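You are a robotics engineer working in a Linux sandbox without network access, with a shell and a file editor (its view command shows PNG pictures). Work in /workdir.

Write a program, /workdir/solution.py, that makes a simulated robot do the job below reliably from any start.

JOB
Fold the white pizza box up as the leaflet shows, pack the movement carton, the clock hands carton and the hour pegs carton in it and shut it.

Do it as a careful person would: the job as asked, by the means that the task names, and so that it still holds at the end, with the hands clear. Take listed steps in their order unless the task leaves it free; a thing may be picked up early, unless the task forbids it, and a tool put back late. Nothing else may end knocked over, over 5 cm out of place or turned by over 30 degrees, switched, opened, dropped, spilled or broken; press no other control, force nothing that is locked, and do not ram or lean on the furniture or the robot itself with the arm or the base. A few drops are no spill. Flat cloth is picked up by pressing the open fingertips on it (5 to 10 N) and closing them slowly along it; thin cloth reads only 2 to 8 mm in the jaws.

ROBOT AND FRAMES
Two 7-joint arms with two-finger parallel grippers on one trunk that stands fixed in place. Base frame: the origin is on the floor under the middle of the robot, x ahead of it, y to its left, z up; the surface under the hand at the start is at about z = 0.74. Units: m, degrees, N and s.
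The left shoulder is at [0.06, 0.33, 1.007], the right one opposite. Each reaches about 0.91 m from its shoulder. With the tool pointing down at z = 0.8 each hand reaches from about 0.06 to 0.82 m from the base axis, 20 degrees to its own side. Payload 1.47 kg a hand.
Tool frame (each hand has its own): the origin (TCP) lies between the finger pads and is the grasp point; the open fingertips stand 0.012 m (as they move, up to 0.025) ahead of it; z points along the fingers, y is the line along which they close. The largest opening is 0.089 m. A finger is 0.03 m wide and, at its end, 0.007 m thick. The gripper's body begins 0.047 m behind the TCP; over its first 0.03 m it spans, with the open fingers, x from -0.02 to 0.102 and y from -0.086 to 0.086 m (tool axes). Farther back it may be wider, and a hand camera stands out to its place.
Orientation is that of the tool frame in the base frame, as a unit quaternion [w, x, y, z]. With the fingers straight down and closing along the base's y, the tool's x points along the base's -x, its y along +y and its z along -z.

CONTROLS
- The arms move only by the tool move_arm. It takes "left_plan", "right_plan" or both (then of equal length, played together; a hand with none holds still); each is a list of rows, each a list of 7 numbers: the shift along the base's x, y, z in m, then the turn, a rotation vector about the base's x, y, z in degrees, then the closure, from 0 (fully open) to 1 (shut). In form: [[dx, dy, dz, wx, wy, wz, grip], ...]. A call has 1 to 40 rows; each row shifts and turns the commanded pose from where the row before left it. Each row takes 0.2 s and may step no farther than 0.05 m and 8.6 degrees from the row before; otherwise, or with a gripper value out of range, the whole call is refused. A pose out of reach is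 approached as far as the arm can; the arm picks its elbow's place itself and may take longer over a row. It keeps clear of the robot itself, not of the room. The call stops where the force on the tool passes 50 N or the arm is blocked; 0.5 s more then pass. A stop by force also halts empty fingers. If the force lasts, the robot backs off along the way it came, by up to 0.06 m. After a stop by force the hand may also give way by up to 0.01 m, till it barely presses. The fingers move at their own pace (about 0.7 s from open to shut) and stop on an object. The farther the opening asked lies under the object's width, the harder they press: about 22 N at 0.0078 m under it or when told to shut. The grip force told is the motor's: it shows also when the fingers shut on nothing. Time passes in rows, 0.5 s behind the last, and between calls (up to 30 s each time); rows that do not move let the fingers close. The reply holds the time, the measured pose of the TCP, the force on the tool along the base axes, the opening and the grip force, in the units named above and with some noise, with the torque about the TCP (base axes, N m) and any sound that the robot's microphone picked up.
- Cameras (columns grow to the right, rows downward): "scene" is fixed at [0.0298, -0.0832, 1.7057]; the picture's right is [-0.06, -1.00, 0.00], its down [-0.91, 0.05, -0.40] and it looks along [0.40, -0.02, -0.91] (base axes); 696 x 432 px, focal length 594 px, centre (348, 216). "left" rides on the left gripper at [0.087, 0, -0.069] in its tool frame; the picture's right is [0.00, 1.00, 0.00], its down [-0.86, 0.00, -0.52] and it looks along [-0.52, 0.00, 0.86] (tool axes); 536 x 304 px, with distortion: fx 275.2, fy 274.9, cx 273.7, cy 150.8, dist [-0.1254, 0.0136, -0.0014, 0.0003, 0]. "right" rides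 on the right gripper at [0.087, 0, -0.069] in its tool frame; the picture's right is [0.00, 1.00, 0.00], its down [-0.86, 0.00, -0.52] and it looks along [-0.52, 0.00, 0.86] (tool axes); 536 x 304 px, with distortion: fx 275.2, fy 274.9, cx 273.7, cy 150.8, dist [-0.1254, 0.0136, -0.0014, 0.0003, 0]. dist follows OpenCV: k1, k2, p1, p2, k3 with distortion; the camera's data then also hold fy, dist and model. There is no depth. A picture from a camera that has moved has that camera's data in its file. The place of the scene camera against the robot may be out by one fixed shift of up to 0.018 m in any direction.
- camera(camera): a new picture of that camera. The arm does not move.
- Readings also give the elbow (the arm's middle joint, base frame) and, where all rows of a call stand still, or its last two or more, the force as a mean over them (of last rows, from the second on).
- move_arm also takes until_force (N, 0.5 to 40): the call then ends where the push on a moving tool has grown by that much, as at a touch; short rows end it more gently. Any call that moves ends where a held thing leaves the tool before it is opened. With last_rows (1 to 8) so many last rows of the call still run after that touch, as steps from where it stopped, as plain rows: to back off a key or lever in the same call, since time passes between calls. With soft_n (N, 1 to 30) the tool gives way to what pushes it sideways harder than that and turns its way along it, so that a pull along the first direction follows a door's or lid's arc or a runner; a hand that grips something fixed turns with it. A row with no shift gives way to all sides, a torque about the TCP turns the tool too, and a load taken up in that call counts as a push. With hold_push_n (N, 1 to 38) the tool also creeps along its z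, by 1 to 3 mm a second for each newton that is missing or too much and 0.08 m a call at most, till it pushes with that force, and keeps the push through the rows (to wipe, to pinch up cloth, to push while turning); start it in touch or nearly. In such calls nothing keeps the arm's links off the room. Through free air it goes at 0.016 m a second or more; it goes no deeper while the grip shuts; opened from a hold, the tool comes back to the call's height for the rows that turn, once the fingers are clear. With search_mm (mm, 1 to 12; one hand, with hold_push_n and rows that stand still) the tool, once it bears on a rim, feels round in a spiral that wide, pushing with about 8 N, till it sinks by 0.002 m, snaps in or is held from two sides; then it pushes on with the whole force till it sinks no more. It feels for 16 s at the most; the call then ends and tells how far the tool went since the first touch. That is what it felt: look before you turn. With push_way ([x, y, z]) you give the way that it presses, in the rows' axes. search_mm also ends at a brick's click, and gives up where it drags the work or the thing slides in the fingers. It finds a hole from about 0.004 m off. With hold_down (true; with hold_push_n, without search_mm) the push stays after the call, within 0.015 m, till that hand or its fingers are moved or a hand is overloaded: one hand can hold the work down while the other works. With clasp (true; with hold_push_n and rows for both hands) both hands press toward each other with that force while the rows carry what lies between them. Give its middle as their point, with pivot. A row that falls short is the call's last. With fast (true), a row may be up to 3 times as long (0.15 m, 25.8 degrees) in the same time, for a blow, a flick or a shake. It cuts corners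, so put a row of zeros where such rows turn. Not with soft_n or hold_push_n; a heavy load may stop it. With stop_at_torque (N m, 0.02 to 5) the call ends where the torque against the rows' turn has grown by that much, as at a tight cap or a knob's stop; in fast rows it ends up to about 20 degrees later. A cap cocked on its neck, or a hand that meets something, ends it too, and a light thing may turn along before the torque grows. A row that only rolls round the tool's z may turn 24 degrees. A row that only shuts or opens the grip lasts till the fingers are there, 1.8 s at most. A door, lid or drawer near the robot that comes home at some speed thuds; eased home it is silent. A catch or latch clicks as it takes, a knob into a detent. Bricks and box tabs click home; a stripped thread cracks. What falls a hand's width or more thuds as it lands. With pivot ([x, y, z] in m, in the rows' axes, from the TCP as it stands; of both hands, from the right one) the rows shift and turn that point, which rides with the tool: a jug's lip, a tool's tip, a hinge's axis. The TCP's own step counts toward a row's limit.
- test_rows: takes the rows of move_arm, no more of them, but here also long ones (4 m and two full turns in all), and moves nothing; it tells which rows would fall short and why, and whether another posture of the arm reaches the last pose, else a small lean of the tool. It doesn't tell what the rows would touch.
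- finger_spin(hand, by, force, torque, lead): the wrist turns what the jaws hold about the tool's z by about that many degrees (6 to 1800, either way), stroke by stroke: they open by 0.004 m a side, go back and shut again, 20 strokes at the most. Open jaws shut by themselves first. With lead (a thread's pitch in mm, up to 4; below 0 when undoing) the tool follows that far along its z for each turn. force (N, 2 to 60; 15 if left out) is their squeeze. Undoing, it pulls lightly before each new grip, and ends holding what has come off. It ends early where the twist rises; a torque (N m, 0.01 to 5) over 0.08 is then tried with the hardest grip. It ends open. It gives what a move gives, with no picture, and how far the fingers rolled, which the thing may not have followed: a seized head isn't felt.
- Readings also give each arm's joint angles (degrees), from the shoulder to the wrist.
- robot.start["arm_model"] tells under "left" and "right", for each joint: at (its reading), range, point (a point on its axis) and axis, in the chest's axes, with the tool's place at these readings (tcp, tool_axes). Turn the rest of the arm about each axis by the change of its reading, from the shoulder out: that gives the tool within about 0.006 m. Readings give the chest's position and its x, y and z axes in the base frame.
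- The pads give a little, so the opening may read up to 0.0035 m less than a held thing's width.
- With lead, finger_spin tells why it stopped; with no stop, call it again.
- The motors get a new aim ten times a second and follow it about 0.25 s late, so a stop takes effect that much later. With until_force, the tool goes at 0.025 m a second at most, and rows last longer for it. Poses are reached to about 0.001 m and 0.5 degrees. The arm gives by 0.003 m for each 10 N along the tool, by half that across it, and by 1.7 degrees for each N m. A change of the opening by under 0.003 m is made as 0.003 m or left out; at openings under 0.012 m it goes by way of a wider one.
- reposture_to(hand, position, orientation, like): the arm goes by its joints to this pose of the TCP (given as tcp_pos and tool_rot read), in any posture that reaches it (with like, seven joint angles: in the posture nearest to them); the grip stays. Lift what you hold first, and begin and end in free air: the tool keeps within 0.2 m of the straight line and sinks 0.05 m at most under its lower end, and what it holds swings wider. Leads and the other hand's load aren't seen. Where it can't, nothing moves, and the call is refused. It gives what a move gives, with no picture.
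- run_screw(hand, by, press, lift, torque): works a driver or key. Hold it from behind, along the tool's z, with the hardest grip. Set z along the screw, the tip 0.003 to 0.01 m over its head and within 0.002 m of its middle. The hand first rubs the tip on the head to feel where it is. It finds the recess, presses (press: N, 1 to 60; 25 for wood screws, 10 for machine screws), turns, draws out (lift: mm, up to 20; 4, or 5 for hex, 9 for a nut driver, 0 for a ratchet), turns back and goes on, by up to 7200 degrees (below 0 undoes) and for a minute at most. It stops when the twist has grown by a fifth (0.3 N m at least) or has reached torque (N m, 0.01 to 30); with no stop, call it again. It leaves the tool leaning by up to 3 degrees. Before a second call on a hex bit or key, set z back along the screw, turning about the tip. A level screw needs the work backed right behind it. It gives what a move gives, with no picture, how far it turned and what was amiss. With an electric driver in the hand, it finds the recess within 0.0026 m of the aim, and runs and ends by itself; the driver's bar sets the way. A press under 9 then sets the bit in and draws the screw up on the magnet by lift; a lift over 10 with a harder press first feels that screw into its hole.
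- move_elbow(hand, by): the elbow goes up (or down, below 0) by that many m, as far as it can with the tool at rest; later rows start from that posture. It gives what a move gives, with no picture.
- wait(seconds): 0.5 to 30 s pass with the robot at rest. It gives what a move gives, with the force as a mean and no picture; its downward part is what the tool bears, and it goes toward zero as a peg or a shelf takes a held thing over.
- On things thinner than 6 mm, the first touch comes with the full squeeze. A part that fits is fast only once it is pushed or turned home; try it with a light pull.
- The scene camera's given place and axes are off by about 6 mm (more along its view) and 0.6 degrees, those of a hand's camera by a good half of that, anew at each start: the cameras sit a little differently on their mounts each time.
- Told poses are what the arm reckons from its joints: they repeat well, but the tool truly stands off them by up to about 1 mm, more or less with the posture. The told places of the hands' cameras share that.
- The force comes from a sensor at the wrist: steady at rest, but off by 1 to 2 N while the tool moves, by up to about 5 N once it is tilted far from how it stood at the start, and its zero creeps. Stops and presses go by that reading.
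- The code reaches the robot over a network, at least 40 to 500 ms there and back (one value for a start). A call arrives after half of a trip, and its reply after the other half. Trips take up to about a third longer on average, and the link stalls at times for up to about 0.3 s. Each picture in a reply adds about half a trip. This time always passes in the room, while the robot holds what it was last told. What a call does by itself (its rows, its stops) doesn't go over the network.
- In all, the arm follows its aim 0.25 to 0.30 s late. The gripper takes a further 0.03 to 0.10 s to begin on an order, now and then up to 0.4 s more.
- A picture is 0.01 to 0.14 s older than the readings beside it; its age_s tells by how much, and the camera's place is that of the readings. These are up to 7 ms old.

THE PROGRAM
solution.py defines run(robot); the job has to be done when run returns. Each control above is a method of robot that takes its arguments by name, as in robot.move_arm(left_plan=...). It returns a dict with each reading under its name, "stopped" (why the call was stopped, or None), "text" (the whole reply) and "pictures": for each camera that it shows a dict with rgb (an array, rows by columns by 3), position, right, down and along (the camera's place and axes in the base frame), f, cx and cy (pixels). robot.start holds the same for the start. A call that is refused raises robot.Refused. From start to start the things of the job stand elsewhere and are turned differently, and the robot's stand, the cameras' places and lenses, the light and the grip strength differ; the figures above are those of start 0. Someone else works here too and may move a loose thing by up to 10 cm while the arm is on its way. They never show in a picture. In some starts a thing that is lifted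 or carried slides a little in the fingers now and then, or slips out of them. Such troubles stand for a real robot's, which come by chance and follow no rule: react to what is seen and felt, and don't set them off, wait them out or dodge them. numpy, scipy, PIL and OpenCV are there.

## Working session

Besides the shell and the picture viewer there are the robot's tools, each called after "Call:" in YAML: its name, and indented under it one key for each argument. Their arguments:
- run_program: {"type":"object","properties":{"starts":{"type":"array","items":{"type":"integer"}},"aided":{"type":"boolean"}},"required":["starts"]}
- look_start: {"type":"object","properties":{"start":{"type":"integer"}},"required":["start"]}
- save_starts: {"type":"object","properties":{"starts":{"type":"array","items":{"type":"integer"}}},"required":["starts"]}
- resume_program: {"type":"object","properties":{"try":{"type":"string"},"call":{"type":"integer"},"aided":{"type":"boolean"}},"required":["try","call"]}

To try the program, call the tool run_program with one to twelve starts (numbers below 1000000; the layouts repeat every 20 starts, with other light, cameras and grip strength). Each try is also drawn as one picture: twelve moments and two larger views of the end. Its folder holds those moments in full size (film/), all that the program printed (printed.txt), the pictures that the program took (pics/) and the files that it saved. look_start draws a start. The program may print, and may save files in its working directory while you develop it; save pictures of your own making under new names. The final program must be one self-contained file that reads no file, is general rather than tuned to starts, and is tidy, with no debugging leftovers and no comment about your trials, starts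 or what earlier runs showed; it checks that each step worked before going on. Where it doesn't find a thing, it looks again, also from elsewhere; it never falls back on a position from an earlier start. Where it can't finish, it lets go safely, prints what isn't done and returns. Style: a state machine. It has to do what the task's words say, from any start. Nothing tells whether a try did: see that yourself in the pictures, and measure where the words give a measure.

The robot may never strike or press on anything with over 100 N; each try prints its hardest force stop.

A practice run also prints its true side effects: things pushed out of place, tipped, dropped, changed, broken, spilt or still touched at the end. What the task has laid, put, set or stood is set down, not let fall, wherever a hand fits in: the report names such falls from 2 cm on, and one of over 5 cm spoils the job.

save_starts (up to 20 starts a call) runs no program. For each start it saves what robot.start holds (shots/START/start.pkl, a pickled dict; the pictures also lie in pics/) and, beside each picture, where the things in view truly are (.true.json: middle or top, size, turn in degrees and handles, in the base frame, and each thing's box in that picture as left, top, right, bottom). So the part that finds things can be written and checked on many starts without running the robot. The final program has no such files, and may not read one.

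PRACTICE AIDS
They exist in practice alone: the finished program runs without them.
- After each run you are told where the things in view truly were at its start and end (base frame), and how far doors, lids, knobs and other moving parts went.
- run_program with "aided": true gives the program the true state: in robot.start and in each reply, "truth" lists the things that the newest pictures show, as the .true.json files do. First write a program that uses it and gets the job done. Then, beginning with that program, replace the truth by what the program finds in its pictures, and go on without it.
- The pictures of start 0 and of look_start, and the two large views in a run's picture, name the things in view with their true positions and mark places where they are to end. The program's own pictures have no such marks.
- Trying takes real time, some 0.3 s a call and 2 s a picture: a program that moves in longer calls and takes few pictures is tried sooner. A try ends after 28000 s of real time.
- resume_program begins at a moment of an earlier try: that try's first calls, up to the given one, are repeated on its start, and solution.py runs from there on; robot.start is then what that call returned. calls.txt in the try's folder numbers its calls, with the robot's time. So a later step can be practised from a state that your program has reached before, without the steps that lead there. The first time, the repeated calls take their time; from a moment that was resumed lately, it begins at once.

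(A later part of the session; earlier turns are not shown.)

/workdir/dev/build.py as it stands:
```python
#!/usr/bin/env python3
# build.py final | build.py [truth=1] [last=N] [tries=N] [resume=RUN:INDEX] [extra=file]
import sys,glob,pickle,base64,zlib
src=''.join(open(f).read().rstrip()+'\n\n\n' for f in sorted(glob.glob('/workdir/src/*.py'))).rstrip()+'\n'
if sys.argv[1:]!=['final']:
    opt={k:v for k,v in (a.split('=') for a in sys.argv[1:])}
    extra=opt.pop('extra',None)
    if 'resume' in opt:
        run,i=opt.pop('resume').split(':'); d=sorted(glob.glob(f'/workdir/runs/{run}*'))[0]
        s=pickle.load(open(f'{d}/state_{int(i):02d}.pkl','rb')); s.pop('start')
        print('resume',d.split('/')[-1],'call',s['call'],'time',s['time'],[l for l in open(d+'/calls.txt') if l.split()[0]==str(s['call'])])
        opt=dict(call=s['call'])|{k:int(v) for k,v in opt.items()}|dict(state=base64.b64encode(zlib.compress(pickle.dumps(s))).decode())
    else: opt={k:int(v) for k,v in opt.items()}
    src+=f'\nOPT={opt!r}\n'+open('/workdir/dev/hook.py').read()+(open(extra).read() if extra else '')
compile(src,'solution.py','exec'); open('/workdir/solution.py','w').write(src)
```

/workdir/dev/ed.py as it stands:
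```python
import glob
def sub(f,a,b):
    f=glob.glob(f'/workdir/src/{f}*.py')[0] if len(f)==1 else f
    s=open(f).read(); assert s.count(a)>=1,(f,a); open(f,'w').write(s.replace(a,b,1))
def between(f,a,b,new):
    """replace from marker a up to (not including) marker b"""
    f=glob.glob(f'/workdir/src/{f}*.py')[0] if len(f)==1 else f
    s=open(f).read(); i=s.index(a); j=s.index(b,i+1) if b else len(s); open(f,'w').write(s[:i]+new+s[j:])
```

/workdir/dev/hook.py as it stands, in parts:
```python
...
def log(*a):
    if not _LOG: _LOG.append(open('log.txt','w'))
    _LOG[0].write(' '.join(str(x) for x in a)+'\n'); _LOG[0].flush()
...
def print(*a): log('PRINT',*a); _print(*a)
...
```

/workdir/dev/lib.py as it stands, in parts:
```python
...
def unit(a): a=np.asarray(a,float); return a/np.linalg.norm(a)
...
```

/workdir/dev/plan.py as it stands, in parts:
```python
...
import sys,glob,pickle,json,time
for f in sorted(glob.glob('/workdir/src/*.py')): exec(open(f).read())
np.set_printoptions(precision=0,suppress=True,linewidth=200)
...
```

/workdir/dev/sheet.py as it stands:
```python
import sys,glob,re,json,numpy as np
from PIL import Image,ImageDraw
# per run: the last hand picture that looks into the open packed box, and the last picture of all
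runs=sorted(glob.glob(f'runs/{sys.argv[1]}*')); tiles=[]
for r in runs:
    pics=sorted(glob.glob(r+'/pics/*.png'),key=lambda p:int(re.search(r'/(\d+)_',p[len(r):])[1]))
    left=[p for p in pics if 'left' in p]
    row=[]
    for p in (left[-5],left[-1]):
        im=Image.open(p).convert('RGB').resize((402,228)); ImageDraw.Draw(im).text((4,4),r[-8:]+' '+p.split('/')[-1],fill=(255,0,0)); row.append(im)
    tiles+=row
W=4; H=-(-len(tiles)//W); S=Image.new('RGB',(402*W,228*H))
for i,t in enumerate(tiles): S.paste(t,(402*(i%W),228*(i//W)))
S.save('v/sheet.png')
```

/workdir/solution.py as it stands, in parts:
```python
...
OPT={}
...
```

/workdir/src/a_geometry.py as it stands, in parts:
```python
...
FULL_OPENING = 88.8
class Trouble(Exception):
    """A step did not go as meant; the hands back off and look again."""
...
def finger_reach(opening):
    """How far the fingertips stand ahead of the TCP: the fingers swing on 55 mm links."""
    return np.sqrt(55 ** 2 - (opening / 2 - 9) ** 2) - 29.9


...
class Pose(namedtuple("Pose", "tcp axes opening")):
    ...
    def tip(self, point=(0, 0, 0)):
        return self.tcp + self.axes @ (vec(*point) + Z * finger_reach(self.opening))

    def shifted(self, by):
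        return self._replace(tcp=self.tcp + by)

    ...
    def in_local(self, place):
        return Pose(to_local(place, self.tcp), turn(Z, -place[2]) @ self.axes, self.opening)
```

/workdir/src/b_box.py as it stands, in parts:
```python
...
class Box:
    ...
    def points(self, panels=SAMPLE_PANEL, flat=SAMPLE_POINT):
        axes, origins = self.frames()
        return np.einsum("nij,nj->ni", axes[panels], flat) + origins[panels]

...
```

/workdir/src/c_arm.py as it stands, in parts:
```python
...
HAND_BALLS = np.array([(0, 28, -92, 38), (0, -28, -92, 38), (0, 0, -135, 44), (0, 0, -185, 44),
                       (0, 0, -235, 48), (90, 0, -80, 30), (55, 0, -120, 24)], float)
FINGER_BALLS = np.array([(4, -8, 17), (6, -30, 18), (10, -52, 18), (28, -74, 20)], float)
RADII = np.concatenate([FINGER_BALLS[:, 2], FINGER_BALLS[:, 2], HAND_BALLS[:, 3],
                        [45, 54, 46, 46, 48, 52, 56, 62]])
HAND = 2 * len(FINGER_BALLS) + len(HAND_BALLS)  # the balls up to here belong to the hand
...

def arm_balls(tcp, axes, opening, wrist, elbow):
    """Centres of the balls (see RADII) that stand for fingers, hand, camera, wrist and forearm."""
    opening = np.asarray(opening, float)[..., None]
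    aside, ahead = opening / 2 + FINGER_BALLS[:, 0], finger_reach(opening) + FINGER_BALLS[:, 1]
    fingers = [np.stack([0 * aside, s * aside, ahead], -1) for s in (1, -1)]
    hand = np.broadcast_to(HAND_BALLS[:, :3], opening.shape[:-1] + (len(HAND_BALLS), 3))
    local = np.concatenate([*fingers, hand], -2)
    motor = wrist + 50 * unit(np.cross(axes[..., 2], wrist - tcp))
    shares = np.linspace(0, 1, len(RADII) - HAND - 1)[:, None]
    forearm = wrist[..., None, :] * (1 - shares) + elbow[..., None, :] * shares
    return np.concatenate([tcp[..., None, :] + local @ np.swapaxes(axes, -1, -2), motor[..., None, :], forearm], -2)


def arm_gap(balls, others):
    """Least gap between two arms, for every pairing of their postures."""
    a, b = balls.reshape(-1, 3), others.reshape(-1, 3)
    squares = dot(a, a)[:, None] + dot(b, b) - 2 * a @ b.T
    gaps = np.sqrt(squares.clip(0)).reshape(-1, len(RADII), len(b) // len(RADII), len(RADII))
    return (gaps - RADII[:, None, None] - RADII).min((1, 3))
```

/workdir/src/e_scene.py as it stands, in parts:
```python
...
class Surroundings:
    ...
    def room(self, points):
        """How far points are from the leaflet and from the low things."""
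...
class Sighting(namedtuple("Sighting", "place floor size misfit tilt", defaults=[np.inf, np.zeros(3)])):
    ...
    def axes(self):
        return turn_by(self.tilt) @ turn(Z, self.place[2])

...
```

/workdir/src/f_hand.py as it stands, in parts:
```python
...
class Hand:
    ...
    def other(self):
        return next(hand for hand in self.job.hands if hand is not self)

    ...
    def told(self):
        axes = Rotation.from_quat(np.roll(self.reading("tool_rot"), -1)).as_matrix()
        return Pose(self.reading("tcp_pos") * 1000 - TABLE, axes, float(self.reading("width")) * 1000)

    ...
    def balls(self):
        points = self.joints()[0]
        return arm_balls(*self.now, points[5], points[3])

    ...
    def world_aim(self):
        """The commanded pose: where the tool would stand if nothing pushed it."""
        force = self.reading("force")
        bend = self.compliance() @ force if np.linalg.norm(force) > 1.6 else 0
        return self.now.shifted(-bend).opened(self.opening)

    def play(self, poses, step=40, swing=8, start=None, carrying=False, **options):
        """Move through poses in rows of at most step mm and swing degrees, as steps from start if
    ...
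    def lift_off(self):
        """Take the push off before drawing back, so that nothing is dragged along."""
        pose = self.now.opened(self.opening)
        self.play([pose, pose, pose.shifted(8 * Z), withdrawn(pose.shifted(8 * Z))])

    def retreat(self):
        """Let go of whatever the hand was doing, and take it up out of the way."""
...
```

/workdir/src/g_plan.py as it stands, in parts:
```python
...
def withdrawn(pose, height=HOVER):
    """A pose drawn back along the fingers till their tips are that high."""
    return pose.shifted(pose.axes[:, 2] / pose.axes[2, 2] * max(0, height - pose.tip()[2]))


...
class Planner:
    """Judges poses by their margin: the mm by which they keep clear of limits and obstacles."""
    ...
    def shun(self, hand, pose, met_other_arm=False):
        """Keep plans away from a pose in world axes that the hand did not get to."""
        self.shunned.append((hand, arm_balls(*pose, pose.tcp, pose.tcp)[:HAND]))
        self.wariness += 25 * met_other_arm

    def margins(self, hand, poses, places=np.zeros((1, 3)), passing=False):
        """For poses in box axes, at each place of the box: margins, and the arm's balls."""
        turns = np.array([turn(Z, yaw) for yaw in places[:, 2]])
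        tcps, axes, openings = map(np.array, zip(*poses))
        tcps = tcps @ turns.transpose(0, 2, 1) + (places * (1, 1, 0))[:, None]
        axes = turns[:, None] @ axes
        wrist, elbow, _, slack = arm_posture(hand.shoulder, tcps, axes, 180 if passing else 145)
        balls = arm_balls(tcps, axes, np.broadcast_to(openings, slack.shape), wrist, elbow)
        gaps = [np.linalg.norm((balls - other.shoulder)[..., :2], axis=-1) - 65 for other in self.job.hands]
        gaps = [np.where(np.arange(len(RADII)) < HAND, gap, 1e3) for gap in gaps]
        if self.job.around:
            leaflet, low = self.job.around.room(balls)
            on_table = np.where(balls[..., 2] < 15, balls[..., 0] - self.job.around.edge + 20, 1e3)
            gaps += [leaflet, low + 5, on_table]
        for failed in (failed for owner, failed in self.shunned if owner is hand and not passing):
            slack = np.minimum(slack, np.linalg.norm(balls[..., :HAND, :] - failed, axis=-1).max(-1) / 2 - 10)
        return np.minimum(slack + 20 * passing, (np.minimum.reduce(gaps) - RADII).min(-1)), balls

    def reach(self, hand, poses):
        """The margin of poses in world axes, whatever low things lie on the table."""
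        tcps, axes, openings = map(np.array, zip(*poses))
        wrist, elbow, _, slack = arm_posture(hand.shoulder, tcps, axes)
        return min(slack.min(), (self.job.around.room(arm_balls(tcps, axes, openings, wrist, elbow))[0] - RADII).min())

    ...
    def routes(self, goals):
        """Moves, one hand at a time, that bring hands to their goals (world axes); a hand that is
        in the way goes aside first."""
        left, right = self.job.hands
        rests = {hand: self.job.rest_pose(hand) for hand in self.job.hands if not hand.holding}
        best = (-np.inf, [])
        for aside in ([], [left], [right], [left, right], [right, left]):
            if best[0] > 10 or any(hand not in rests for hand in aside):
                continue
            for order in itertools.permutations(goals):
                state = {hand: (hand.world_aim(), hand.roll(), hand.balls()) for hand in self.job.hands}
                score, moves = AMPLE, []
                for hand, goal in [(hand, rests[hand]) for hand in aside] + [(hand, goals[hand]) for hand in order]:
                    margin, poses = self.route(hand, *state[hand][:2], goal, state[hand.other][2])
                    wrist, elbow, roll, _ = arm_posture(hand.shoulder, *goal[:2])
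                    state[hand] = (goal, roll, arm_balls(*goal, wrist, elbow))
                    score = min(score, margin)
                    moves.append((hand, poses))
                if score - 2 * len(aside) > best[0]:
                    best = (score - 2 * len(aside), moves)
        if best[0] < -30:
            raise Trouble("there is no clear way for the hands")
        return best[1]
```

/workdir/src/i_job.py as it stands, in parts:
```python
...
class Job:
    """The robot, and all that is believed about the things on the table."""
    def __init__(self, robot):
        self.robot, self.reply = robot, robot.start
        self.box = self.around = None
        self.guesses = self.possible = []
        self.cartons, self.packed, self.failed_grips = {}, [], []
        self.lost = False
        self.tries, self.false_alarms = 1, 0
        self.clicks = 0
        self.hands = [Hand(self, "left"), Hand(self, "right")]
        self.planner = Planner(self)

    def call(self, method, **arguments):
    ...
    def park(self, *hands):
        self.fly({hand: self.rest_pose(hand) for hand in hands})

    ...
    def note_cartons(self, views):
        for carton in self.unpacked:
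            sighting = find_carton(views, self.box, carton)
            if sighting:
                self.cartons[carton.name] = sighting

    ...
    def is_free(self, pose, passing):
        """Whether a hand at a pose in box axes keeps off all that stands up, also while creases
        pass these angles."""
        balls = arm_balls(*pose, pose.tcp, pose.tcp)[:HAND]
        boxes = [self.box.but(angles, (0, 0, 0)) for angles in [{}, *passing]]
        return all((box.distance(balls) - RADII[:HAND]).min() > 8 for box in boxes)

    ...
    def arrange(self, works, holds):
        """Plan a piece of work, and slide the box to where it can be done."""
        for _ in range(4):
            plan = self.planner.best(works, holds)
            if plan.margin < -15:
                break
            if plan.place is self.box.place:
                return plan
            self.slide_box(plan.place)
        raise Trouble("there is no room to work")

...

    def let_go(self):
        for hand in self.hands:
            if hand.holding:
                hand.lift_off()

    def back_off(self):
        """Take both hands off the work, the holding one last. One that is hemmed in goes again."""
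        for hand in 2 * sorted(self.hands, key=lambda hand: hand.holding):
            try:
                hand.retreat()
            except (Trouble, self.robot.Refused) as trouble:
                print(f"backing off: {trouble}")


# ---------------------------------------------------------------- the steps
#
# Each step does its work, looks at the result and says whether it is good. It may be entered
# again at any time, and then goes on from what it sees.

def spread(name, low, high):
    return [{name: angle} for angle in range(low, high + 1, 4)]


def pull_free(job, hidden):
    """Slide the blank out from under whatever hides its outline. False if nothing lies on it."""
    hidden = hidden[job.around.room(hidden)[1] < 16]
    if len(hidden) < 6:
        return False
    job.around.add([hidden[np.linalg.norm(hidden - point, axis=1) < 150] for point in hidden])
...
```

```bash
cd /workdir/dev; export OMP_NUM_THREADS=1 OPENBLAS_NUM_THREADS=1; mkdir -p /tmp/old && cp ../src/*.py /tmp/old/ && sed 's#/workdir/src/#/tmp/old/#' plan.py > /tmp/plan_old.py; cat > /tmp/e.py <<'E'
from ed import *
sub('c',"[45, 54, 46, 46, 48, 52, 56, 62]])","[45, 54, 46, 46, 48, 52, 56, 62], [68, 80, 84, 84]])")
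between('c','def arm_balls','def arm_gap','''def hand_balls(tcp, axes, opening):
    """Centres of the balls (see RADII) that stand for fingers, hand and camera."""
    opening = np.asarray(opening, float)[..., None]
    aside, ahead = opening / 2 + FINGER_BALLS[:, 0], finger_reach(opening) + FINGER_BALLS[:, 1]
    fingers = [np.stack([0 * aside, s * aside, ahead], -1) for s in (1, -1)]
    hand = np.broadcast_to(HAND_BALLS[:, :3], opening.shape[:-1] + (len(HAND_BALLS), 3))
    return tcp[..., None, :] + np.concatenate([*fingers, hand], -2) @ np.swapaxes(axes, -1, -2)


def arm_balls(tcp, axes, opening, wrist, elbow, shoulder):
    """The hand's balls, followed by those of wrist, forearm and upper arm."""
    motor = wrist + 50 * unit(np.cross(axes[..., 2], wrist - tcp))
    forearm = np.linspace(wrist, elbow, 7, axis=-2)
    upper_arm = np.linspace(elbow, shoulder, 5, axis=-2)[..., 1:, :]
    return np.concatenate([hand_balls(tcp, axes, opening), motor[..., None, :], forearm, upper_arm], -2)


''')
sub('f',"arm_balls(*self.now, points[5], points[3])","arm_balls(*self.now, points[5], points[3], self.shoulder)")
sub('g',"arm_balls(*pose, pose.tcp, pose.tcp)[:HAND]","hand_balls(*pose)")
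sub('g',"self.wariness += 25 * met_other_arm","self.wariness = min(self.wariness + 25 * met_other_arm, 50)")
sub('g',"np.broadcast_to(openings, slack.shape), wrist, elbow)","np.broadcast_to(openings, slack.shape), wrist, elbow, hand.shoulder)")
sub('g',"        return min(slack.min(), (self.job.around.room(arm_balls(tcps, axes, openings, wrist, elbow))[0] - RADII).min())",
"        balls = arm_balls(tcps, axes, openings, wrist, elbow, hand.shoulder)\n        return min(slack.min(), (self.job.around.room(balls)[0] - RADII).min())")
sub('g',"arm_balls(*goal, wrist, elbow))","arm_balls(*goal, wrist, elbow, hand.shoulder))")
sub('i',"        balls = arm_balls(*pose, pose.tcp, pose.tcp)[:HAND]\n","        balls = hand_balls(*pose)\n")
sub('i','''        raise Trouble("there is no room to work")''','''        self.planner = Planner(self)
        raise Trouble("there is no room to work")''')
sub('i','''        """Plan a piece of work, and slide the box to where it can be done."""''','''        """Plan a piece of work, and slide the box to where it can be done. If no plan is left, the
        next try may use the shunned poses again."""''')
between('i','    def let_go(self):','# ---------------------------------------------------------------- the steps','''    def let_go(self):
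        for hand in self.hands:
            if hand.holding:
                pose = withdrawn(hand.now)
                if arm_gap(self.planner.margins(hand, [pose])[1], hand.other.balls()) < 10 + self.planner.wariness:
                    self.park(hand.other)
                hand.lift_off()

    def draw_aside(self, hand):
        """Move a hand toward its own side, if it is in free air."""
        way = [hand.world_aim().shifted(far * hand.side * Y) for far in (0, 25, 50)]
        if (all(self.is_free(pose.in_local(self.box.place), []) for pose in way) and way[0].tip()[2] > 70
                and self.planner.margins(hand, way[1:], passing=True)[0].min() > 0):
            hand.play(way[2:])

    def back_off(self):
        """Take both hands off the work, the holding one last, and part arms that have met. One
        that is hemmed in goes again."""
        for hand in 2 * sorted(self.hands, key=lambda hand: hand.holding):
            try:
                if self.planner.wariness and self.box:
                    self.draw_aside(hand)
                hand.retreat()
            except (Trouble, self.robot.Refused) as trouble:
                print(f"backing off: {trouble}")


''')
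E
PYTHONPATH=. python3 /tmp/e.py; grep -n "arm_balls" ../src/*.py hook.py | cut -c1-150; (python3 /tmp/plan_old.py > /tmp/plan_old.txt 2>&1 &) ; timeout 560 python3 plan.py > /tmp/plan_new.txt 2>&1; sleep 5; paste -d'\n' /tmp/plan_old.txt /tmp/plan_new.txt
```

```text
../src/c_arm.py:44:def arm_balls(tcp, axes, opening, wrist, elbow, shoulder):
../src/f_hand.py:58:        return arm_balls(*self.now, points[5], points[3], self.shoulder)
../src/g_plan.py:50:        balls = arm_balls(tcps, axes, np.broadcast_to(openings, slack.shape), wrist, elbow, hand.shoulder)
../src/g_plan.py:65:        balls = arm_balls(tcps, axes, openings, wrist, elbow, hand.shoulder)
../src/g_plan.py:170:                    state[hand] = (goal, roll, arm_balls(*goal, wrist, elbow, hand.shoulder))
 0 e194 [ 423. -136.    6.] r24 [ 364. -160.    0.]r22 l24 l21 [ 439. -320.   16.]r24 [ 379. -320.    8.]r24 [ 349. -300.    8.]l18 [ 349. -260.    8.]r19 r19 r24 l24m58 l24c32 r24h42 r22 [ 364. -260.    0.]r20 ? 4.6s
 0 e194 [ 423. -136.    6.] r24 [ 364. -160.    0.]r22 l24 l21 [ 439. -320.   16.]r24 [ 379. -320.    8.]r24 [ 349. -300.    8.]l18 [ 349. -260.    8.]r19 r19 r24 l24m58 l24c32 r24h42 r22 [ 364. -260.    0.]r20 ? 8.1s
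 1 e234 [ 459. -158.   -2.] l24 [ 419. -160.    0.]r24 l24 l22 [ 449. -320.   16.]r24 [ 389. -320.   16.]r24 [ 359. -300.   16.]l18 [ 344. -260.   16.]r19 r19 r24 l24m58 l24c32 r24h42 r8 [ 359. -260.    0.]r19 ? 4.4s
 1 e234 [ 459. -158.   -2.] l24 [ 419. -160.    0.]r24 l24 l22 [ 449. -320.   16.]r24 [ 389. -320.   16.]r24 [ 359. -300.   16.]l18 [ 344. -260.   16.]r19 r19 r24 l24m58 l24c32 r24h42 r8 [ 359. -260.    0.]r19 ? 7.3s
 2 e298 [ 492. -262.    2.] r24 r24 l24 [ 408. -300.   24.]l24 r16 r24 [ 423. -280.    8.]l5 [ 408. -220.   16.]r24 r24 r24 l24m58 l24c32 r24h42 r22 [ 423. -240.    0.]r20 ? 3.9s
 2 e298 [ 492. -262.    2.] r24 r24 l24 [ 408. -300.   24.]l24 r16 r24 [ 423. -280.    8.]l5 [ 408. -220.   16.]r24 r24 r24 l24m58 l24c32 r24h42 r22 [ 423. -240.    0.]r20 ? 6.9s
 3 e202 [ 421. -148.   -2.] l24 [ 387. -160.    0.]r24 l24 l20 [ 432. -300.   24.]r24 [ 372. -300.   24.]r24 l13 [ 342. -260.   24.]r20 r20 r24 l24m58 l24c32 r24h42 r9 [ 357. -260.    0.]r19 ? 3.1s
 3 e202 [ 421. -148.   -2.] l24 [ 387. -160.    0.]r24 l24 l20 [ 432. -300.   24.]r24 [ 372. -300.   24.]r24 l13 [ 342. -260.   24.]r20 r20 r24 l24m58 l24c32 r24h42 r9 [ 357. -260.    0.]r19 ? 5.3s
 4 e202 [ 416. -170.   -7.] l24 [ 387. -180.   -8.]r24 l24 l9 [ 447. -360.    8.]r23 [ 402. -360.    0.]r24 [ 357. -300.    0.]l18 [ 342. -260.    8.]r22 r22 r24 l24m58 l24c32 r24h42 r22 [ 357. -260.    0.]r19 ? 4.3s
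 4 e202 [ 416. -170.   -7.] l24 [ 387. -180.   -8.]r24 l24 l9 [ 447. -360.    8.]r23 [ 402. -360.    0.]r24 [ 357. -300.    0.]l18 [ 342. -260.    8.]r22 r22 r24 l24m58 l24c32 r24h42 r22 [ 357. -260.    0.]r19 ? 8.2s
 5 e234 [ 430. -136.  -27.] l24 r13 l24 r8 [ 434. -300.   24.]r24 [ 389. -300.   24.]r23 [ 389. -280.   24.]l18 [ 374. -240.   24.]r23 [ 374. -240.   16.]r24 r24 l24m58 l24c32 r24h42 r15 [ 374. -240.    0.]r24 ? 4.6s
 5 e234 [ 430. -136.  -27.] l24 r13 l24 r8 [ 434. -300.   24.]r24 [ 389. -300.   24.]r23 [ 389. -280.   24.]l18 [ 374. -240.   24.]r23 [ 374. -240.   16.]r24 r24 l24m58 l24c32 r24h42 r15 [ 374. -240.    0.]r24 ? 8.6s
 6 e346 [524. -78.   6.] l24 r24 l24 [486. -80.   8.]l24 r24 r24 [ 486. -100.   16.]l18 r24 r12 r24 l24m58 l24c32 l24h42 r24 r24 ? 4.6s
 6 e346 [524. -78.   6.] l24 r24 l24 [486. -80.   8.]l24 r24 r24 [ 486. -100.   16.]l18 r24 r12 r24 l24m58 l24c32 l24h42 r24 r24 ? 8.9s
 7 e246 [ 448. -137.    9.] l24 r20 l24 l24 [ 491. -140.   -8.]r24 [ 446. -140.  -16.]r24 l14 [ 461. -140.    0.]r24 [ 461. -140.   -8.]r24 r24 l24m58 l24c32 l24h42 r24 r24 ? 1.4s
 7 e246 [ 448. -137.    9.] l24 r20 l24 l24 [ 491. -140.   -8.]r24 [ 446. -140.  -16.]r24 l14 [ 461. -140.    0.]r24 [ 461. -140.   -8.]r24 r24 l24m58 l24c32 l24h42 r24 r24 ? 2.5s
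 8 e278 [ 497. -107.   -5.] l24 [ 463. -100.   -8.]r24 l24 [ 448. -100.    0.]l24 [463. -80.   0.]r24 r24 l18 r24 r24 r24 l24m58 l24c32 l24h42 r24 r24 ? 0.8s
 8 e278 [ 497. -107.   -5.] l24 [ 463. -100.   -8.]r24 l24 [ 448. -100.    0.]l24 [463. -80.   0.]r24 r24 l18 r24 r24 r24 l24m58 l24c32 l24h42 r24 r24 ? 1.1s
 9 e342 [ 546. -247.  -28.] l24 r24 l24 [ 452. -240.   24.]l24 r23 r24 l18 [ 452. -180.   24.]r24 r22 r24 l24m58 l24c32 r24h42 r17 [ 452. -180.    8.]r24 ? 4.6s
 9 e342 [ 546. -247.  -28.] l24 r24 l24 [ 452. -240.   24.]l24 r23 r24 l18 [ 452. -180.   24.]r24 r22 r24 l24m58 l24c32 r24h42 r17 [ 452. -180.    8.]r24 ? 7.4s
10 e210 [ 416. -118.  -11.] l24 l8 l24 [ 380. -140.   -8.]l24 [ 395. -380.   16.]r23 [ 365. -380.   16.]r24 [ 350. -300.   16.]l18 [ 335. -260.   16.]r23 r23 r24 l24m58 l24c32 r24h42 [ 335. -260.    8.]r22 [ 350. -240.    0.]r20 ? 4.4s
10 e210 [ 416. -118.  -11.] l24 l8 l24 [ 380. -140.   -8.]l24 [ 395. -380.   16.]r23 [ 365. -380.   16.]r24 [ 350. -300.   16.]l18 [ 335. -260.   16.]r23 r23 r24 l24m58 l24c32 r24h42 [ 335. -260.    8.]r22 [ 350. -240.    0.]r20 ? 7.4s
11 e186 [ 477. -269.  -18.] l23 [ 386. -220.  -16.]r24 l24 [ 356. -200.   -8.]l19 [ 326. -380.   24.]r16 r24 [ 296. -320.   24.]l18 [ 296. -280.   24.]r19 r19 r24 l24m58 l24c32 r24h42 r9 [ 341. -240.    0.]r18 ? 4.4s
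11 e186 [ 477. -269.  -18.] l23 [ 386. -220.  -16.]r24 l24 [ 356. -200.   -8.]l19 [ 326. -380.   24.]r16 r24 [ 296. -320.   24.]l18 [ 296. -280.   24.]r19 r19 r24 l24m58 l24c32 r24h42 r9 [ 341. -240.    0.]r18 ? 7.9s
12 e234 [ 428. -166.   -1.] l24 r24 l24 l9 [ 449. -320.   16.]r24 [ 389. -320.   16.]r24 [ 359. -300.   16.]l18 [ 344. -260.   16.]r19 r19 r24 l24m58 l24c32 r24h42 r8 [ 359. -260.    0.]r19 ? 4.7s
12 e234 [ 428. -166.   -1.] l24 r24 l24 l9 [ 449. -320.   16.]r24 [ 389. -320.   16.]r24 [ 359. -300.   16.]l18 [ 344. -260.   16.]r19 r19 r24 l24m58 l24c32 r24h42 r8 [ 359. -260.    0.]r19 ? 8.6s
13 e298 [ 504. -232.    1.] r24 r14 l23 [ 438. -240.   16.]l18 [ 453. -300.   16.]r24 r24 [ 423. -260.   16.]l18 [ 408. -220.   16.]r24 r24 r24 l24m58 l24c32 r24h42 r22 [ 423. -200.    8.]r18 ? 4.4s
13 e298 [ 504. -232.    1.] r24 r14 l23 [ 438. -240.   16.]l18 [ 453. -300.   16.]r24 r24 [ 423. -260.   16.]l18 [ 408. -220.   16.]r24 r24 r24 l24m58 l24c32 r24h42 r22 [ 423. -200.    8.]r18 ? 8.0s
14 e262 [ 498. -304.    4.] r24 [ 447. -300.    0.]r24 l24 [ 402. -280.   16.]l20 [ 417. -360.   16.]r24 r24 [ 387. -280.   16.]l18 [ 372. -240.   16.]r24 r24 r24 l24m58 l24c32 r24h42 r15 [ 372. -240.    0.]r24 ? 4.3s
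14 e262 [ 498. -304.    4.] r24 [ 447. -300.    0.]r24 l24 [ 402. -280.   16.]l20 [ 417. -360.   16.]r24 r24 [ 387. -280.   16.]l18 [ 372. -240.   16.]r24 r24 r24 l24m58 l24c32 r24h42 r15 [ 372. -240.    0.]r24 ? 8.4s
15 e250 [448. -61. -19.] l24 r13 l21 [ 420. -100.   -8.]l24 [ 465. -120.  -16.]r24 r18 l18 [ 495. -120.   -8.]r24 r24 r24 l24m58 l24c32 l24h42 r24 r24 ? 1.5s
15 e250 [448. -61. -19.] l24 r13 l21 [ 420. -100.   -8.]l24 [ 465. -120.  -16.]r24 r18 l18 [ 495. -120.   -8.]r24 r24 r24 l24m58 l24c32 l24h42 r24 r24 ? 2.6s
16 e286 [ 485. -228.  -17.] l24 r22 l24 [ 411. -220.    8.]l22 [ 441. -320.   16.]r24 r24 [ 396. -280.   16.]l18 [ 396. -220.   16.]r24 r24 r24 l24m58 l24c32 r24h42 r21 [ 426. -200.    8.]r19 ? 4.3s
16 e286 [ 485. -228.  -17.] l24 r22 l24 [ 411. -220.    8.]l22 [ 441. -320.   16.]r24 r24 [ 396. -280.   16.]l18 [ 396. -220.   16.]r24 r24 r24 l24m58 l24c32 r24h42 r21 [ 426. -200.    8.]r19 ? 8.0s
17 e238 [ 472. -173.   11.] r24 [ 423. -200.    8.]r24 l24 l23 [ 438. -340.   16.]r24 [ 393. -340.   16.]r24 [ 393. -280.   16.]l18 [ 378. -240.   16.]r22 r15 r24 l24m58 l24c32 r24h42 r16 [ 378. -240.    0.]r24 ? 4.7s
17 e238 [ 472. -173.   11.] r24 [ 423. -200.    8.]r24 l24 l23 [ 438. -340.   16.]r24 [ 393. -340.   16.]r24 [ 393. -280.   16.]l18 [ 378. -240.   16.]r22 r15 r24 l24m58 l24c32 r24h42 r16 [ 378. -240.    0.]r24 ? 8.0s
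18 e246 [ 429. -141.   -3.] l24 r13 l24 l13 [ 476. -120.   -8.]r21 [ 431. -120.  -16.]r24 l17 [ 446. -160.    0.]r24 [ 446. -160.   -8.]r24 r24 l24m58 l24c32 l24h42 r24 r24 ? 1.9s
18 e246 [ 429. -141.   -3.] l24 r13 l24 l13 [ 476. -120.   -8.]r21 [ 431. -120.  -16.]r24 l17 [ 446. -160.    0.]r24 [ 446. -160.   -8.]r24 r24 l24m58 l24c32 l24h42 r24 r24 ? 3.2s
19 e290 [ 515. -295.   13.] r24 [ 475. -320.    8.]r24 l24 [ 400. -320.   24.]l24 r21 r24 [ 400. -260.   24.]l18 [ 400. -220.   24.]r24 r22 r24 l24m58 l24c32 r24h42 [ 400. -220.   16.]r22 [ 400. -220.    0.]r22 ? 3.5s
19 e290 [ 515. -295.   13.] r24 [ 475. -320.    8.]r24 l24 [ 400. -320.   24.]l24 r21 r24 [ 400. -260.   24.]l18 [ 400. -220.   24.]r24 r22 r24 l24m58 l24c32 r24h42 [ 400. -220.   16.]r22 [ 400. -220.    0.]r22 ? 6.1s
```

```bash
cd /workdir; python3 dev/build.py; cat dev/log.sh
```

```text
#!/bin/bash
# log.sh RUNPREFIX [grep-v pattern]
cd /workdir; for d in runs/$1*; do echo "== $d"; if [ "$2" = "s" ]; then grep -v '^  \[' $d/log.txt; else cat $d/log.txt; fi | sed 's/\[ */[/g; s/  */ /g; s/ \]/]/g' | cut -c1-${3:-200}; done
```

Call:
run_program:
  starts: [336,338]

```text
start 336: the program ran to its end; ended at 917 s after 488 calls; force stops 0; side effects: none; picture: runs/117_start336/film.png
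truly, at the start (base frame, m): white pizza box middle [0.485, -0.228, 0.741], turned 163.0 degrees; movement carton middle [0.592, 0.081, 0.763], turned 86.0 degrees; white pizza box inside top [0.484, -0.23, 0.743], turned 163.0 degrees; clock hands carton middle [0.508, 0.088, 0.76], turned 86.0 degrees; hour pegs carton middle [0.433, 0.093, 0.761], turned 86.0 degrees; order goods board middle [0.513, 0.087, 0.746], turned 86.0 degrees; white pizza box right side middle [0.369, -0.193, 0.741], turned to 0.0 degrees (shut 90.0, open 0.0); white pizza box right back ear middle [0.335, -0.304, 0.741], turned to 0.0 degrees (shut 90.0, open 0.0); white pizza box back wall middle [0.451, -0.34, 0.741], turned to -0.0 degrees (shut 90.0, open 0.0); green cloth middle [0.582, 0.379, 0.757], its own corners [[0.541, 0.494, 0.741], [0.57, 0.403, 0.74], [0.698, 0.283, 0.741], [0.517, 0.343, 0.741]], 25% lying open; white pizza box right front ear middle [0.403, -0.081, 0.741], turned to -0.0 degrees (shut 90.0, open 0.0); white pizza box front wall middle [0.518, -0.117, 0.741], turned to -0.0 degrees (shut 90.0, open 0.0); white pizza box right lid wing middle [0.311, -0.417, 0.741], turned to 0.0 degrees (shut 90.0, open 0.0); white pizza box inner wall middle [0.534, -0.064, 0.741], turned to 0.0 degrees (shut 90.0, open 0.0); white pizza box lid middle [0.418, -0.446, 0.741], turned to 0.0 degrees (shut 90.0, open 0.0); white pizza box wall top middle [0.527, -0.09, 0.741], turned to -0.0 degrees (shut 90.0, open 0.0)
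truly, at the end (base frame, m): white pizza box middle [0.492, -0.171, 0.741], turned 171.0 degrees; white pizza box back wall middle [0.477, -0.262, 0.766], turned to 87.5 degrees (shut 90.0, open 0.0); green cloth middle [0.582, 0.379, 0.757], its own corners [[0.541, 0.494, 0.741], [0.57, 0.403, 0.74], [0.698, 0.283, 0.741], [0.517, 0.343, 0.741]], 25% lying open; white pizza box left back ear middle [0.547, -0.269, 0.766], turned to 89.4 degrees (shut 90.0, open 0.0); white pizza box right lid wing middle [0.403, -0.16, 0.771], turned to 96.4 degrees (shut 90.0, open 0.0); white pizza box lid middle [0.491, -0.178, 0.79], turned to 92.8 degrees (shut 90.0, open 0.0); white pizza box right side middle [0.397, -0.155, 0.766], turned to 89.8 degrees (shut 90.0, open 0.0)
truly, parts that move: white pizza box right side turns from 90 (shut) to 0 (open) degrees: 0 at the start, 0 to 147 on the way, 89.8 at the end; white pizza box right back ear turns from 90 (shut) to 0 (open) degrees: 0 at the start, -27.9 to 152.4 on the way, 89.4 at the end; white pizza box back wall turns from 90 (shut) to 0 (open) degrees: -0 at the start, -0.1 to 90.5 on the way, 87.5 at the end; white pizza box right front ear turns from 90 (shut) to 0 (open) degrees: -0 at the start, -27.9 to 151.7 on the way, 89.6 at the end; white pizza box front wall turns from 90 (shut) to 0 (open) degrees: -0 at the start, -0 to 90.8 on the way, 89.4 at the end; white pizza box right lid wing turns from 90 (shut) to 0 (open) degrees: 0 at the start, 0 to 166.2 on the way, 96.4 at the end; white pizza box inner wall turns from 90 (shut) to 0 (open) degrees: 0 at the start, 0 to 110.2 on the way, 88.7 at the end; white pizza box lid turns from 90 (shut) to 0 (open) degrees: 0 at the start, 0 to 92.8 on the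 way, 92.8 at the end
The box is folded, packed and shut.

start 338: the program ran to its end; ended at 1144 s after 495 calls; force stops 0; side effects: none; picture: runs/117_start338/film.png
truly, at the start (base frame, m): white pizza box middle [0.429, -0.141, 0.741], turned 177.0 degrees; movement carton middle [0.358, 0.19, 0.763], turned -90.0 degrees; white pizza box inside top [0.429, -0.143, 0.743], turned 177.0 degrees; clock hands carton middle [0.443, 0.19, 0.76], turned -90.0 degrees; hour pegs carton middle [0.518, 0.19, 0.761], turned -90.0 degrees; order goods board middle [0.438, 0.19, 0.746], turned -90.0 degrees; white pizza box back wall middle [0.423, -0.257, 0.741], turned to -0.0 degrees (shut 90.0, open 0.0); white pizza box left side middle [0.55, -0.147, 0.741], turned to 0.0 degrees (shut 90.0, open 0.0); white pizza box front wall middle [0.435, -0.025, 0.741], turned to -0.0 degrees (shut 90.0, open 0.0); white pizza box inner wall middle [0.438, 0.03, 0.741], turned to 0.0 degrees (shut 90.0, open 0.0); white pizza box right side middle [0.308, -0.135, 0.741], turned to 0.0 degrees (shut 90.0, open 0.0); white pizza box wall top middle [0.437, 0.003, 0.741], turned to -0.0 degrees (shut 90.0, open 0.0); white pizza box left back ear middle [0.544, -0.263, 0.741], turned to 0.0 degrees (shut 90.0, open 0.0); white pizza box right back ear middle [0.302, -0.25, 0.741], turned to 0.0 degrees (shut 90.0, open 0.0); white pizza box left front ear middle [0.556, -0.03, 0.741], turned to -0.0 degrees (shut 90.0, open 0.0); box folding leaflet middle [0.708, -0.217, 0.873], turned -93.0 degrees
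truly, at the end (base frame, m): white pizza box middle [0.45, -0.154, 0.741], turned 171.0 degrees; green cloth middle [0.532, 0.479, 0.757], its own corners [[0.491, 0.594, 0.741], [0.52, 0.503, 0.74], [0.648, 0.383, 0.741], [0.467, 0.443, 0.741]], 25% lying open; white pizza box back wall middle [0.435, -0.246, 0.766], turned to 87.5 degrees (shut 90.0, open 0.0); white pizza box left back ear middle [0.504, -0.253, 0.766], turned to 89.4 degrees (shut 90.0, open 0.0); order goods board middle [0.438, 0.19, 0.746], turned -90.0 degrees; white pizza box lid middle [0.448, -0.161, 0.79], turned to 92.9 degrees (shut 90.0, open 0.0); white pizza box right lid wing middle [0.36, -0.144, 0.771], turned to 95.8 degrees (shut 90.0, open 0.0); white pizza box right side middle [0.354, -0.139, 0.766], turned to 89.3 degrees (shut 90.0, open 0.0); white pizza box left lid wing middle [0.537, -0.172, 0.771], turned to 98.3 degrees (shut 90.0, open 0.0)
truly, parts that move: white pizza box back wall turns from 90 (shut) to 0 (open) degrees: -0 at the start, -0.1 to 90.5 on the way, 87.5 at the end; white pizza box left side turns from 90 (shut) to 0 (open) degrees: 0 at the start, 0 to 144.7 on the way, 89.4 at the end; white pizza box front wall turns from 90 (shut) to 0 (open) degrees: -0 at the start, -0 to 90.9 on the way, 89.4 at the end; white pizza box inner wall turns from 90 (shut) to 0 (open) degrees: 0 at the start, 0 to 110.2 on the way, 88.7 at the end; white pizza box right side turns from 90 (shut) to 0 (open) degrees: 0 at the start, 0 to 146.3 on the way, 89.3 at the end; white pizza box wall top turns from 90 (shut) to 0 (open) degrees: -0 at the start, -0 to 97.8 on the way, 90.5 at the end; white pizza box left back ear turns from 90 (shut) to 0 (open) degrees: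 0 at the start, -24.6 to 152.5 on the way, 89.4 at the end; white pizza box right back ear turns from 90 (shut) to 0 (open) degrees: 0 at the start, -27.9 to 150.5 on the way, 89.4 at the end
The box is folded, packed and shut.
```

```bash
cd /workdir; dev/log.sh 117 s 170 | grep -v "LOOK\|SEEN" | cut -c1-170 | grep "==\|PRINT\|CARTON\|ASKEW"; python3 dev/sheet.py 117
```

```text
== runs/117_start336
 CARTON 28 movem [594. 83. 84.] floor 8 h 22 misfit 0.3 None
 CARTON 28 clock [509. 85. 85.] floor 9 h 16 misfit 0.5 None
 CARTON 28 hour [435. 95. 86.] floor 7 h 18 misfit 0.4 None
 CARTON 379 movem [592. 79. 86.] floor 10 h 22 misfit 0.6 None
 CARTON 379 clock [506. 86. 86.] floor 10 h 16 misfit 0.4 None
 CARTON 379 hour [430. 91. 84.] floor 10 h 18 misfit 1.1 None
 CARTON 379 movem [592. 79. 86.] floor 10 h 22 misfit 0.6 None
 CARTON 382 movem [592. 80. 85.] floor 11 h 22 misfit 0.8 None
 CARTON 385 movem [527. -151. 82.] floor 64 h 22 misfit 0.8 None
 CARTON 391 movem [526. -154. 171.] floor -6 h 22 misfit 1.7 None
 CARTON 395 clock [507. 86. 86.] floor 10 h 16 misfit 0.6 None
 CARTON 395 hour [432. 92. 85.] floor 11 h 18 misfit 0.6 None
 CARTON 395 clock [507. 86. 86.] floor 10 h 16 misfit 0.6 None
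 CARTON 398 clock [507. 87. 86.] floor 12 h 16 misfit 0.6 None
 CARTON 401 clock [434. -175. 81.] floor 65 h 16 misfit 0.7 None
 CARTON 407 clock [433. -172. 81.] floor -1 h 16 misfit 0.5 None
 CARTON 413 hour [433. 93. 86.] floor 10 h 18 misfit 0.8 None
 CARTON 413 hour [433. 93. 86.] floor 10 h 18 misfit 0.8 None
 CARTON 416 hour [433. 94. 85.] floor 12 h 18 misfit 1.0 None
 CARTON 419 hour [510. -220. 172.] floor 63 h 18 misfit 0.9 None
 CARTON 425 hour [516. -220. 171.] floor 1 h 18 misfit 0.7 None
PRINT The box is folded, packed and shut.
== runs/117_start338
 CARTON 27 movem [358. 189. 181.] floor 16 h 22 misfit 0.6 None
 CARTON 27 clock [445. 193. 90.] floor 10 h 16 misfit 0.4 None
 CARTON 27 hour [521. 189. 91.] floor 9 h 18 misfit 0.6 None
 CARTON 388 movem [359. 190. 90.] floor 11 h 22 misfit 0.6 None
 CARTON 388 clock [445. 190. 90.] floor 10 h 16 misfit 0.5 None
 CARTON 388 hour [519. 189. 90.] floor 13 h 18 misfit 0.5 None
 CARTON 388 movem [359. 190. 90.] floor 11 h 22 misfit 0.6 None
 CARTON 391 movem [359. 191. 90.] floor 11 h 22 misfit 1.2 None
 CARTON 394 movem [489. -129. 81.] floor 64 h 22 misfit 0.9 None
 CARTON 400 movem [489. -133. 81.] floor -2 h 22 misfit 0.9 None
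 CARTON 404 clock [444. 188. 90.] floor 9 h 16 misfit 0.4 None
 CARTON 404 hour [519. 189. 90.] floor 12 h 18 misfit 0.5 None
 CARTON 404 clock [444. 188. 90.] floor 9 h 16 misfit 0.4 None
 CARTON 407 clock [444. 189. 90.] floor 11 h 16 misfit 0.5 None
 CARTON 410 clock [396. -152. 81.] floor 65 h 16 misfit 0.7 None
 CARTON 416 clock [397. -152. 81.] floor -1 h 16 misfit 0.4 None
 CARTON 420 hour [518. 190. 90.] floor 12 h 18 misfit 0.7 None
 CARTON 420 hour [518. 190. 90.] floor 12 h 18 misfit 0.7 None
 CARTON 423 hour [519. 189. 89.] floor 12 h 18 misfit 0.7 None
 CARTON 426 hour [474. -203. 171.] floor 64 h 18 misfit 0.8 None
 CARTON 432 hour [475. -202. 171.] floor -4 h 18 misfit 0.7 None
PRINT The box is folded, packed and shut.
```

View /workdir/v/sheet.png

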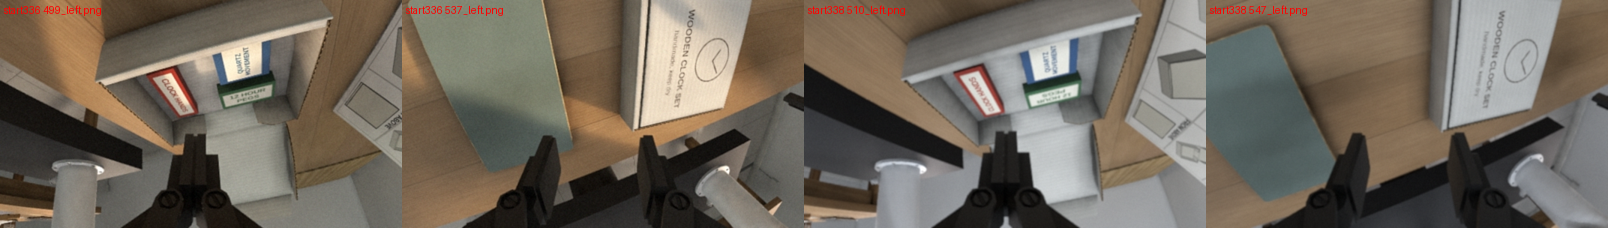

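```bash
cd /workdir; cat dev/x_forget.py dev/x_drop.py; tail -22 dev/hook.py; awk '{print $1,$2,$4}' runs/114_start338/calls.txt | tail -135 | head -60 | tr '\n' ';'
```

```text
_ji2=Job.__init__
def _j3(self,robot):
    _ji2(self,robot); self.cartons.pop('clock hands carton')
Job.__init__=_j3
_carry=carry; DROP=[]
def carry(job,pick,goal,hang=0):
    if not DROP: return _carry(job,pick,goal,hang)
    x,y,yaw=DROP.pop(); hand=pick.hand; other=next(o for o in job.hands if o is not hand)
    goals=[grip_pose((x,y,yaw+k),68,pick.width-3).in_world(job.box.place) for k in (0,180)]
    goal=max(goals,key=lambda g: job.planner.reach(hand,[g]))
    hand.play(job.planner.route(hand,hand.world_aim(),hand.roll(),goal,other.balls(),68)[1],carrying=True)
    hand.play([goal.opened(min(pick.width+25,88))]*3); job.call('wait',seconds=1.5)
    raise Trouble(f'DROPPED at {x} {y} {yaw}')
def drop_state(name,where):
    def step(job):
        if job.tries==1:
            if name in job.packed: job.packed.remove(name)
            DROP[:]=[where]
        return pack(job)
    return step
SC=OPT.get('sc',0)
LISTS=[[(0,[(0,78,0),(0,103,10),(-82,72,20)]),(1,[(-40,78,90),(-72,66,45),(-20,93,0),(20,45,60)]),(2,[(0,78,90),(-20,101,0),(-30,10,30)])],
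       [(0,[(-88,0,0),(-105,30,25),(30,86,35)]),(1,[(-85,10,10),(-30,103,70),(-30,86,20),(-100,80,60)]),(2,[(-85,70,45),(40,104,60),(50,70,80),(-90,0,90)])]]
_ji2=Job.__init__
def _j3(self,robot):
    _ji2(self,robot)
    STATES[:]=[State(_ALL[11+k],drop_state(CARTONS[k].name,w),()) for k,ws in LISTS[SC] for w in ws]
Job.__init__=_j3
    try: ok=_attempt(job,state)
    except BaseException: log(traceback.format_exc()); raise
    if i==0 and job.box and job.around:
        tb=true_box(spy,job.box) if spy.T else None
        log(' SURVEY',job.box.place,tb and report(spy,job.box,tb,[]),'edge',job.around.edge,'leaflet',job.around.leaflet,*[h.mount for h in job.hands])
    if ok: save_state(job,i+1); log(' DONE',spy.n)
    else:
        log('FAILED',state.name)
        if job.tries>=OPT.get('tries',9): job.tries=99
    return ok

def peek(job,names,cams=('scene','left','right'),tag=''):
    spy=job.robot; spy.fresh={}
    for c in cams:
        spy.camera(camera=c)
        if all(n in spy.fresh for n in names): break
    log('   TRUE',tag,*(f"{_short(n)} {spy.fresh[n]['now']:.0f}" if n in spy.fresh else f'{_short(n)} ?' for n in names))
def sync(job):
    spy=job.robot; spy.fresh={}
    for c in ('scene','left','right'): spy.camera(camera=c)
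    job.box=true_box(spy,job.box) or job.box
STRIP=['front wall','wall top','inner wall','near side','far side','near front ear','far front ear']
406 912.5 move_arm;407 913.0 camera;408 916.4 move_arm;409 918.7 move_arm;410 922.5 move_arm;411 923.0 camera;412 926.8 move_arm;413 928.1 move_elbow;414 928.6 camera;415 930.6 move_arm;416 934.3 move_arm;417 934.8 camera;418 937.3 move_arm;419 942.2 move_arm;420 942.6 camera;421 944.1 move_arm;422 947.1 move_arm;423 949.6 move_arm;424 951.5 move_arm;425 953.0 move_arm;426 953.6 camera;427 960.3 move_arm;428 960.8 camera;429 967.4 move_arm;430 967.9 camera;431 969.8 move_arm;432 973.7 move_arm;433 974.2 camera;434 976.6 move_arm;435 983.1 move_arm;436 983.6 camera;437 985.1 move_arm;438 988.1 move_arm;439 990.5 move_arm;440 992.4 move_arm;441 994.8 move_arm;442 995.2 camera;443 999.6 move_arm;444 1000.0 camera;445 1004.8 move_arm;446 1005.3 camera;447 1007.2 move_arm;448 1011.1 move_arm;449 1011.6 camera;450 1014.1 move_arm;451 1017.1 move_arm;452 1018.9 move_arm;453 1025.6 move_arm;454 1033.0 move_arm;455 1033.5 camera;456 1034.2 camera;457 1036.5 move_arm;458 1038.5 move_arm;459 1039.8 move_elbow;460 1040.3 camera;461 1041.0 camera;462 1043.3 move_arm;463 1045.3 move_arm;464 1046.6 move_elbow;465 1047.1 camera;
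```

```bash
cd /workdir; cat > dev/x_338.py <<'E'

_ji2=Job.__init__
def _j3(self,robot):
    _ji2(self,robot); self.cartons.pop('hour pegs carton'); self.lost=True
    for h in self.hands: h.opening=min(h.told.opening,FULL_OPENING)
    self.note_cartons=lambda views: None if len(views)==6 and OPT.get('blind') else Job.note_cartons(self,views)
Job.__init__=_j3
_cs=colour_spots
def colour_spots(*a):
    r=_cs(*a); log(' SPOTS',r); return r
E
python3 dev/build.py resume=117_start338:13 call=452 last=13 blind=1 extra=dev/x_338.py
```

```text
resume 117_start338 call 416 time 957.7 ['416 958.2 s camera\n']
```

Call:
resume_program:
  try: "114_start338"
  call: 452

```text
start 338: the program ran to its end; ended at 1150 s after 56 calls; force stops 0; side effects: none; picture: runs/118_start338/film.png
truly, at the start (base frame, m): white pizza box middle [0.429, -0.141, 0.741], turned 177.0 degrees; movement carton middle [0.358, 0.19, 0.763], turned -90.0 degrees; white pizza box inside top [0.429, -0.143, 0.743], turned 177.0 degrees; clock hands carton middle [0.443, 0.19, 0.76], turned -90.0 degrees; hour pegs carton middle [0.518, 0.19, 0.761], turned -90.0 degrees; order goods board middle [0.438, 0.19, 0.746], turned -90.0 degrees; white pizza box back wall middle [0.423, -0.257, 0.741], turned to -0.0 degrees (shut 90.0, open 0.0); white pizza box left side middle [0.55, -0.147, 0.741], turned to 0.0 degrees (shut 90.0, open 0.0); white pizza box front wall middle [0.435, -0.025, 0.741], turned to -0.0 degrees (shut 90.0, open 0.0); white pizza box inner wall middle [0.438, 0.03, 0.741], turned to 0.0 degrees (shut 90.0, open 0.0); white pizza box right side middle [0.308, -0.135, 0.741], turned to 0.0 degrees (shut 90.0, open 0.0); white pizza box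 wall top middle [0.437, 0.003, 0.741], turned to -0.0 degrees (shut 90.0, open 0.0); white pizza box left back ear middle [0.544, -0.263, 0.741], turned to 0.0 degrees (shut 90.0, open 0.0); white pizza box right back ear middle [0.302, -0.25, 0.741], turned to 0.0 degrees (shut 90.0, open 0.0); white pizza box left front ear middle [0.556, -0.03, 0.741], turned to -0.0 degrees (shut 90.0, open 0.0); box folding leaflet middle [0.708, -0.217, 0.873], turned -93.0 degrees
truly, at the end (base frame, m): white pizza box middle [0.451, -0.159, 0.741], turned 171.0 degrees; movement carton middle [0.487, -0.13, 0.754], turned -99.0 degrees; white pizza box inside top [0.451, -0.16, 0.743], turned 171.0 degrees; clock hands carton middle [0.394, -0.156, 0.751], turned 81.0 degrees; hour pegs carton middle [0.476, -0.203, 0.752], turned -9.0 degrees; white pizza box left back ear middle [0.505, -0.258, 0.766], turned to 87.7 degrees (shut 90.0, open 0.0); white pizza box left side middle [0.547, -0.174, 0.766], turned to 89.5 degrees (shut 90.0, open 0.0); white pizza box right back ear middle [0.368, -0.237, 0.766], turned to 86.0 degrees (shut 90.0, open 0.0); white pizza box wall top middle [0.466, -0.071, 0.791], turned to 90.2 degrees (shut 90.0, open 0.0); white pizza box back wall middle [0.433, -0.274, 0.742], turned to 0.0 degrees (shut 90.0, open 0.0); white pizza box inner wall middle [0.465, -0.075, 0.766], turned to 88.9 degrees (shut 90.0, open 0.0); white pizza box right side middle [0.356, -0.143, 0.766], turned to 89.2 degrees (shut 90.0, open 0.0); white pizza box right front ear middle [0.399, -0.061, 0.766], turned to 89.6 degrees (shut 90.0, open 0.0); box folding leaflet middle [0.708, -0.217, 0.873], turned -93.0 degrees; white pizza box left lid wing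 middle [0.502, -0.401, 0.76], turned to 98.7 degrees (shut 90.0, open 0.0); white pizza box lid middle [0.415, -0.383, 0.742], turned to -0.0 degrees (shut 90.0, open 0.0)
truly, parts that move: white pizza box back wall turns from 90 (shut) to 0 (open) degrees: -0 at the start, -0.6 to -0 on the way, 0 at the end; white pizza box left side turns from 90 (shut) to 0 (open) degrees: 0 at the start, 0 to 145.3 on the way, 89.5 at the end; white pizza box front wall turns from 90 (shut) to 0 (open) degrees: -0 at the start, -0 to 90.9 on the way, 89.4 at the end; white pizza box inner wall turns from 90 (shut) to 0 (open) degrees: 0 at the start, 0 to 109.8 on the way, 88.9 at the end; white pizza box right side turns from 90 (shut) to 0 (open) degrees: 0 at the start, 0 to 146.5 on the way, 89.2 at the end; white pizza box wall top turns from 90 (shut) to 0 (open) degrees: -0 at the start, -0 to 97 on the way, 90.2 at the end; white pizza box left back ear turns from 90 (shut) to 0 (open) degrees: 0 at the start, -26.1 to 153.6 on the way, 87.7 at the end; white pizza box right back ear turns from 90 (shut) to 0 (open) degrees: 0 at the start, -27.9 to 150 on the way, 86 at the end
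pack the third carton: the fingers did not get down beside the hour pegs carton
The box is folded, packed and shut.
```

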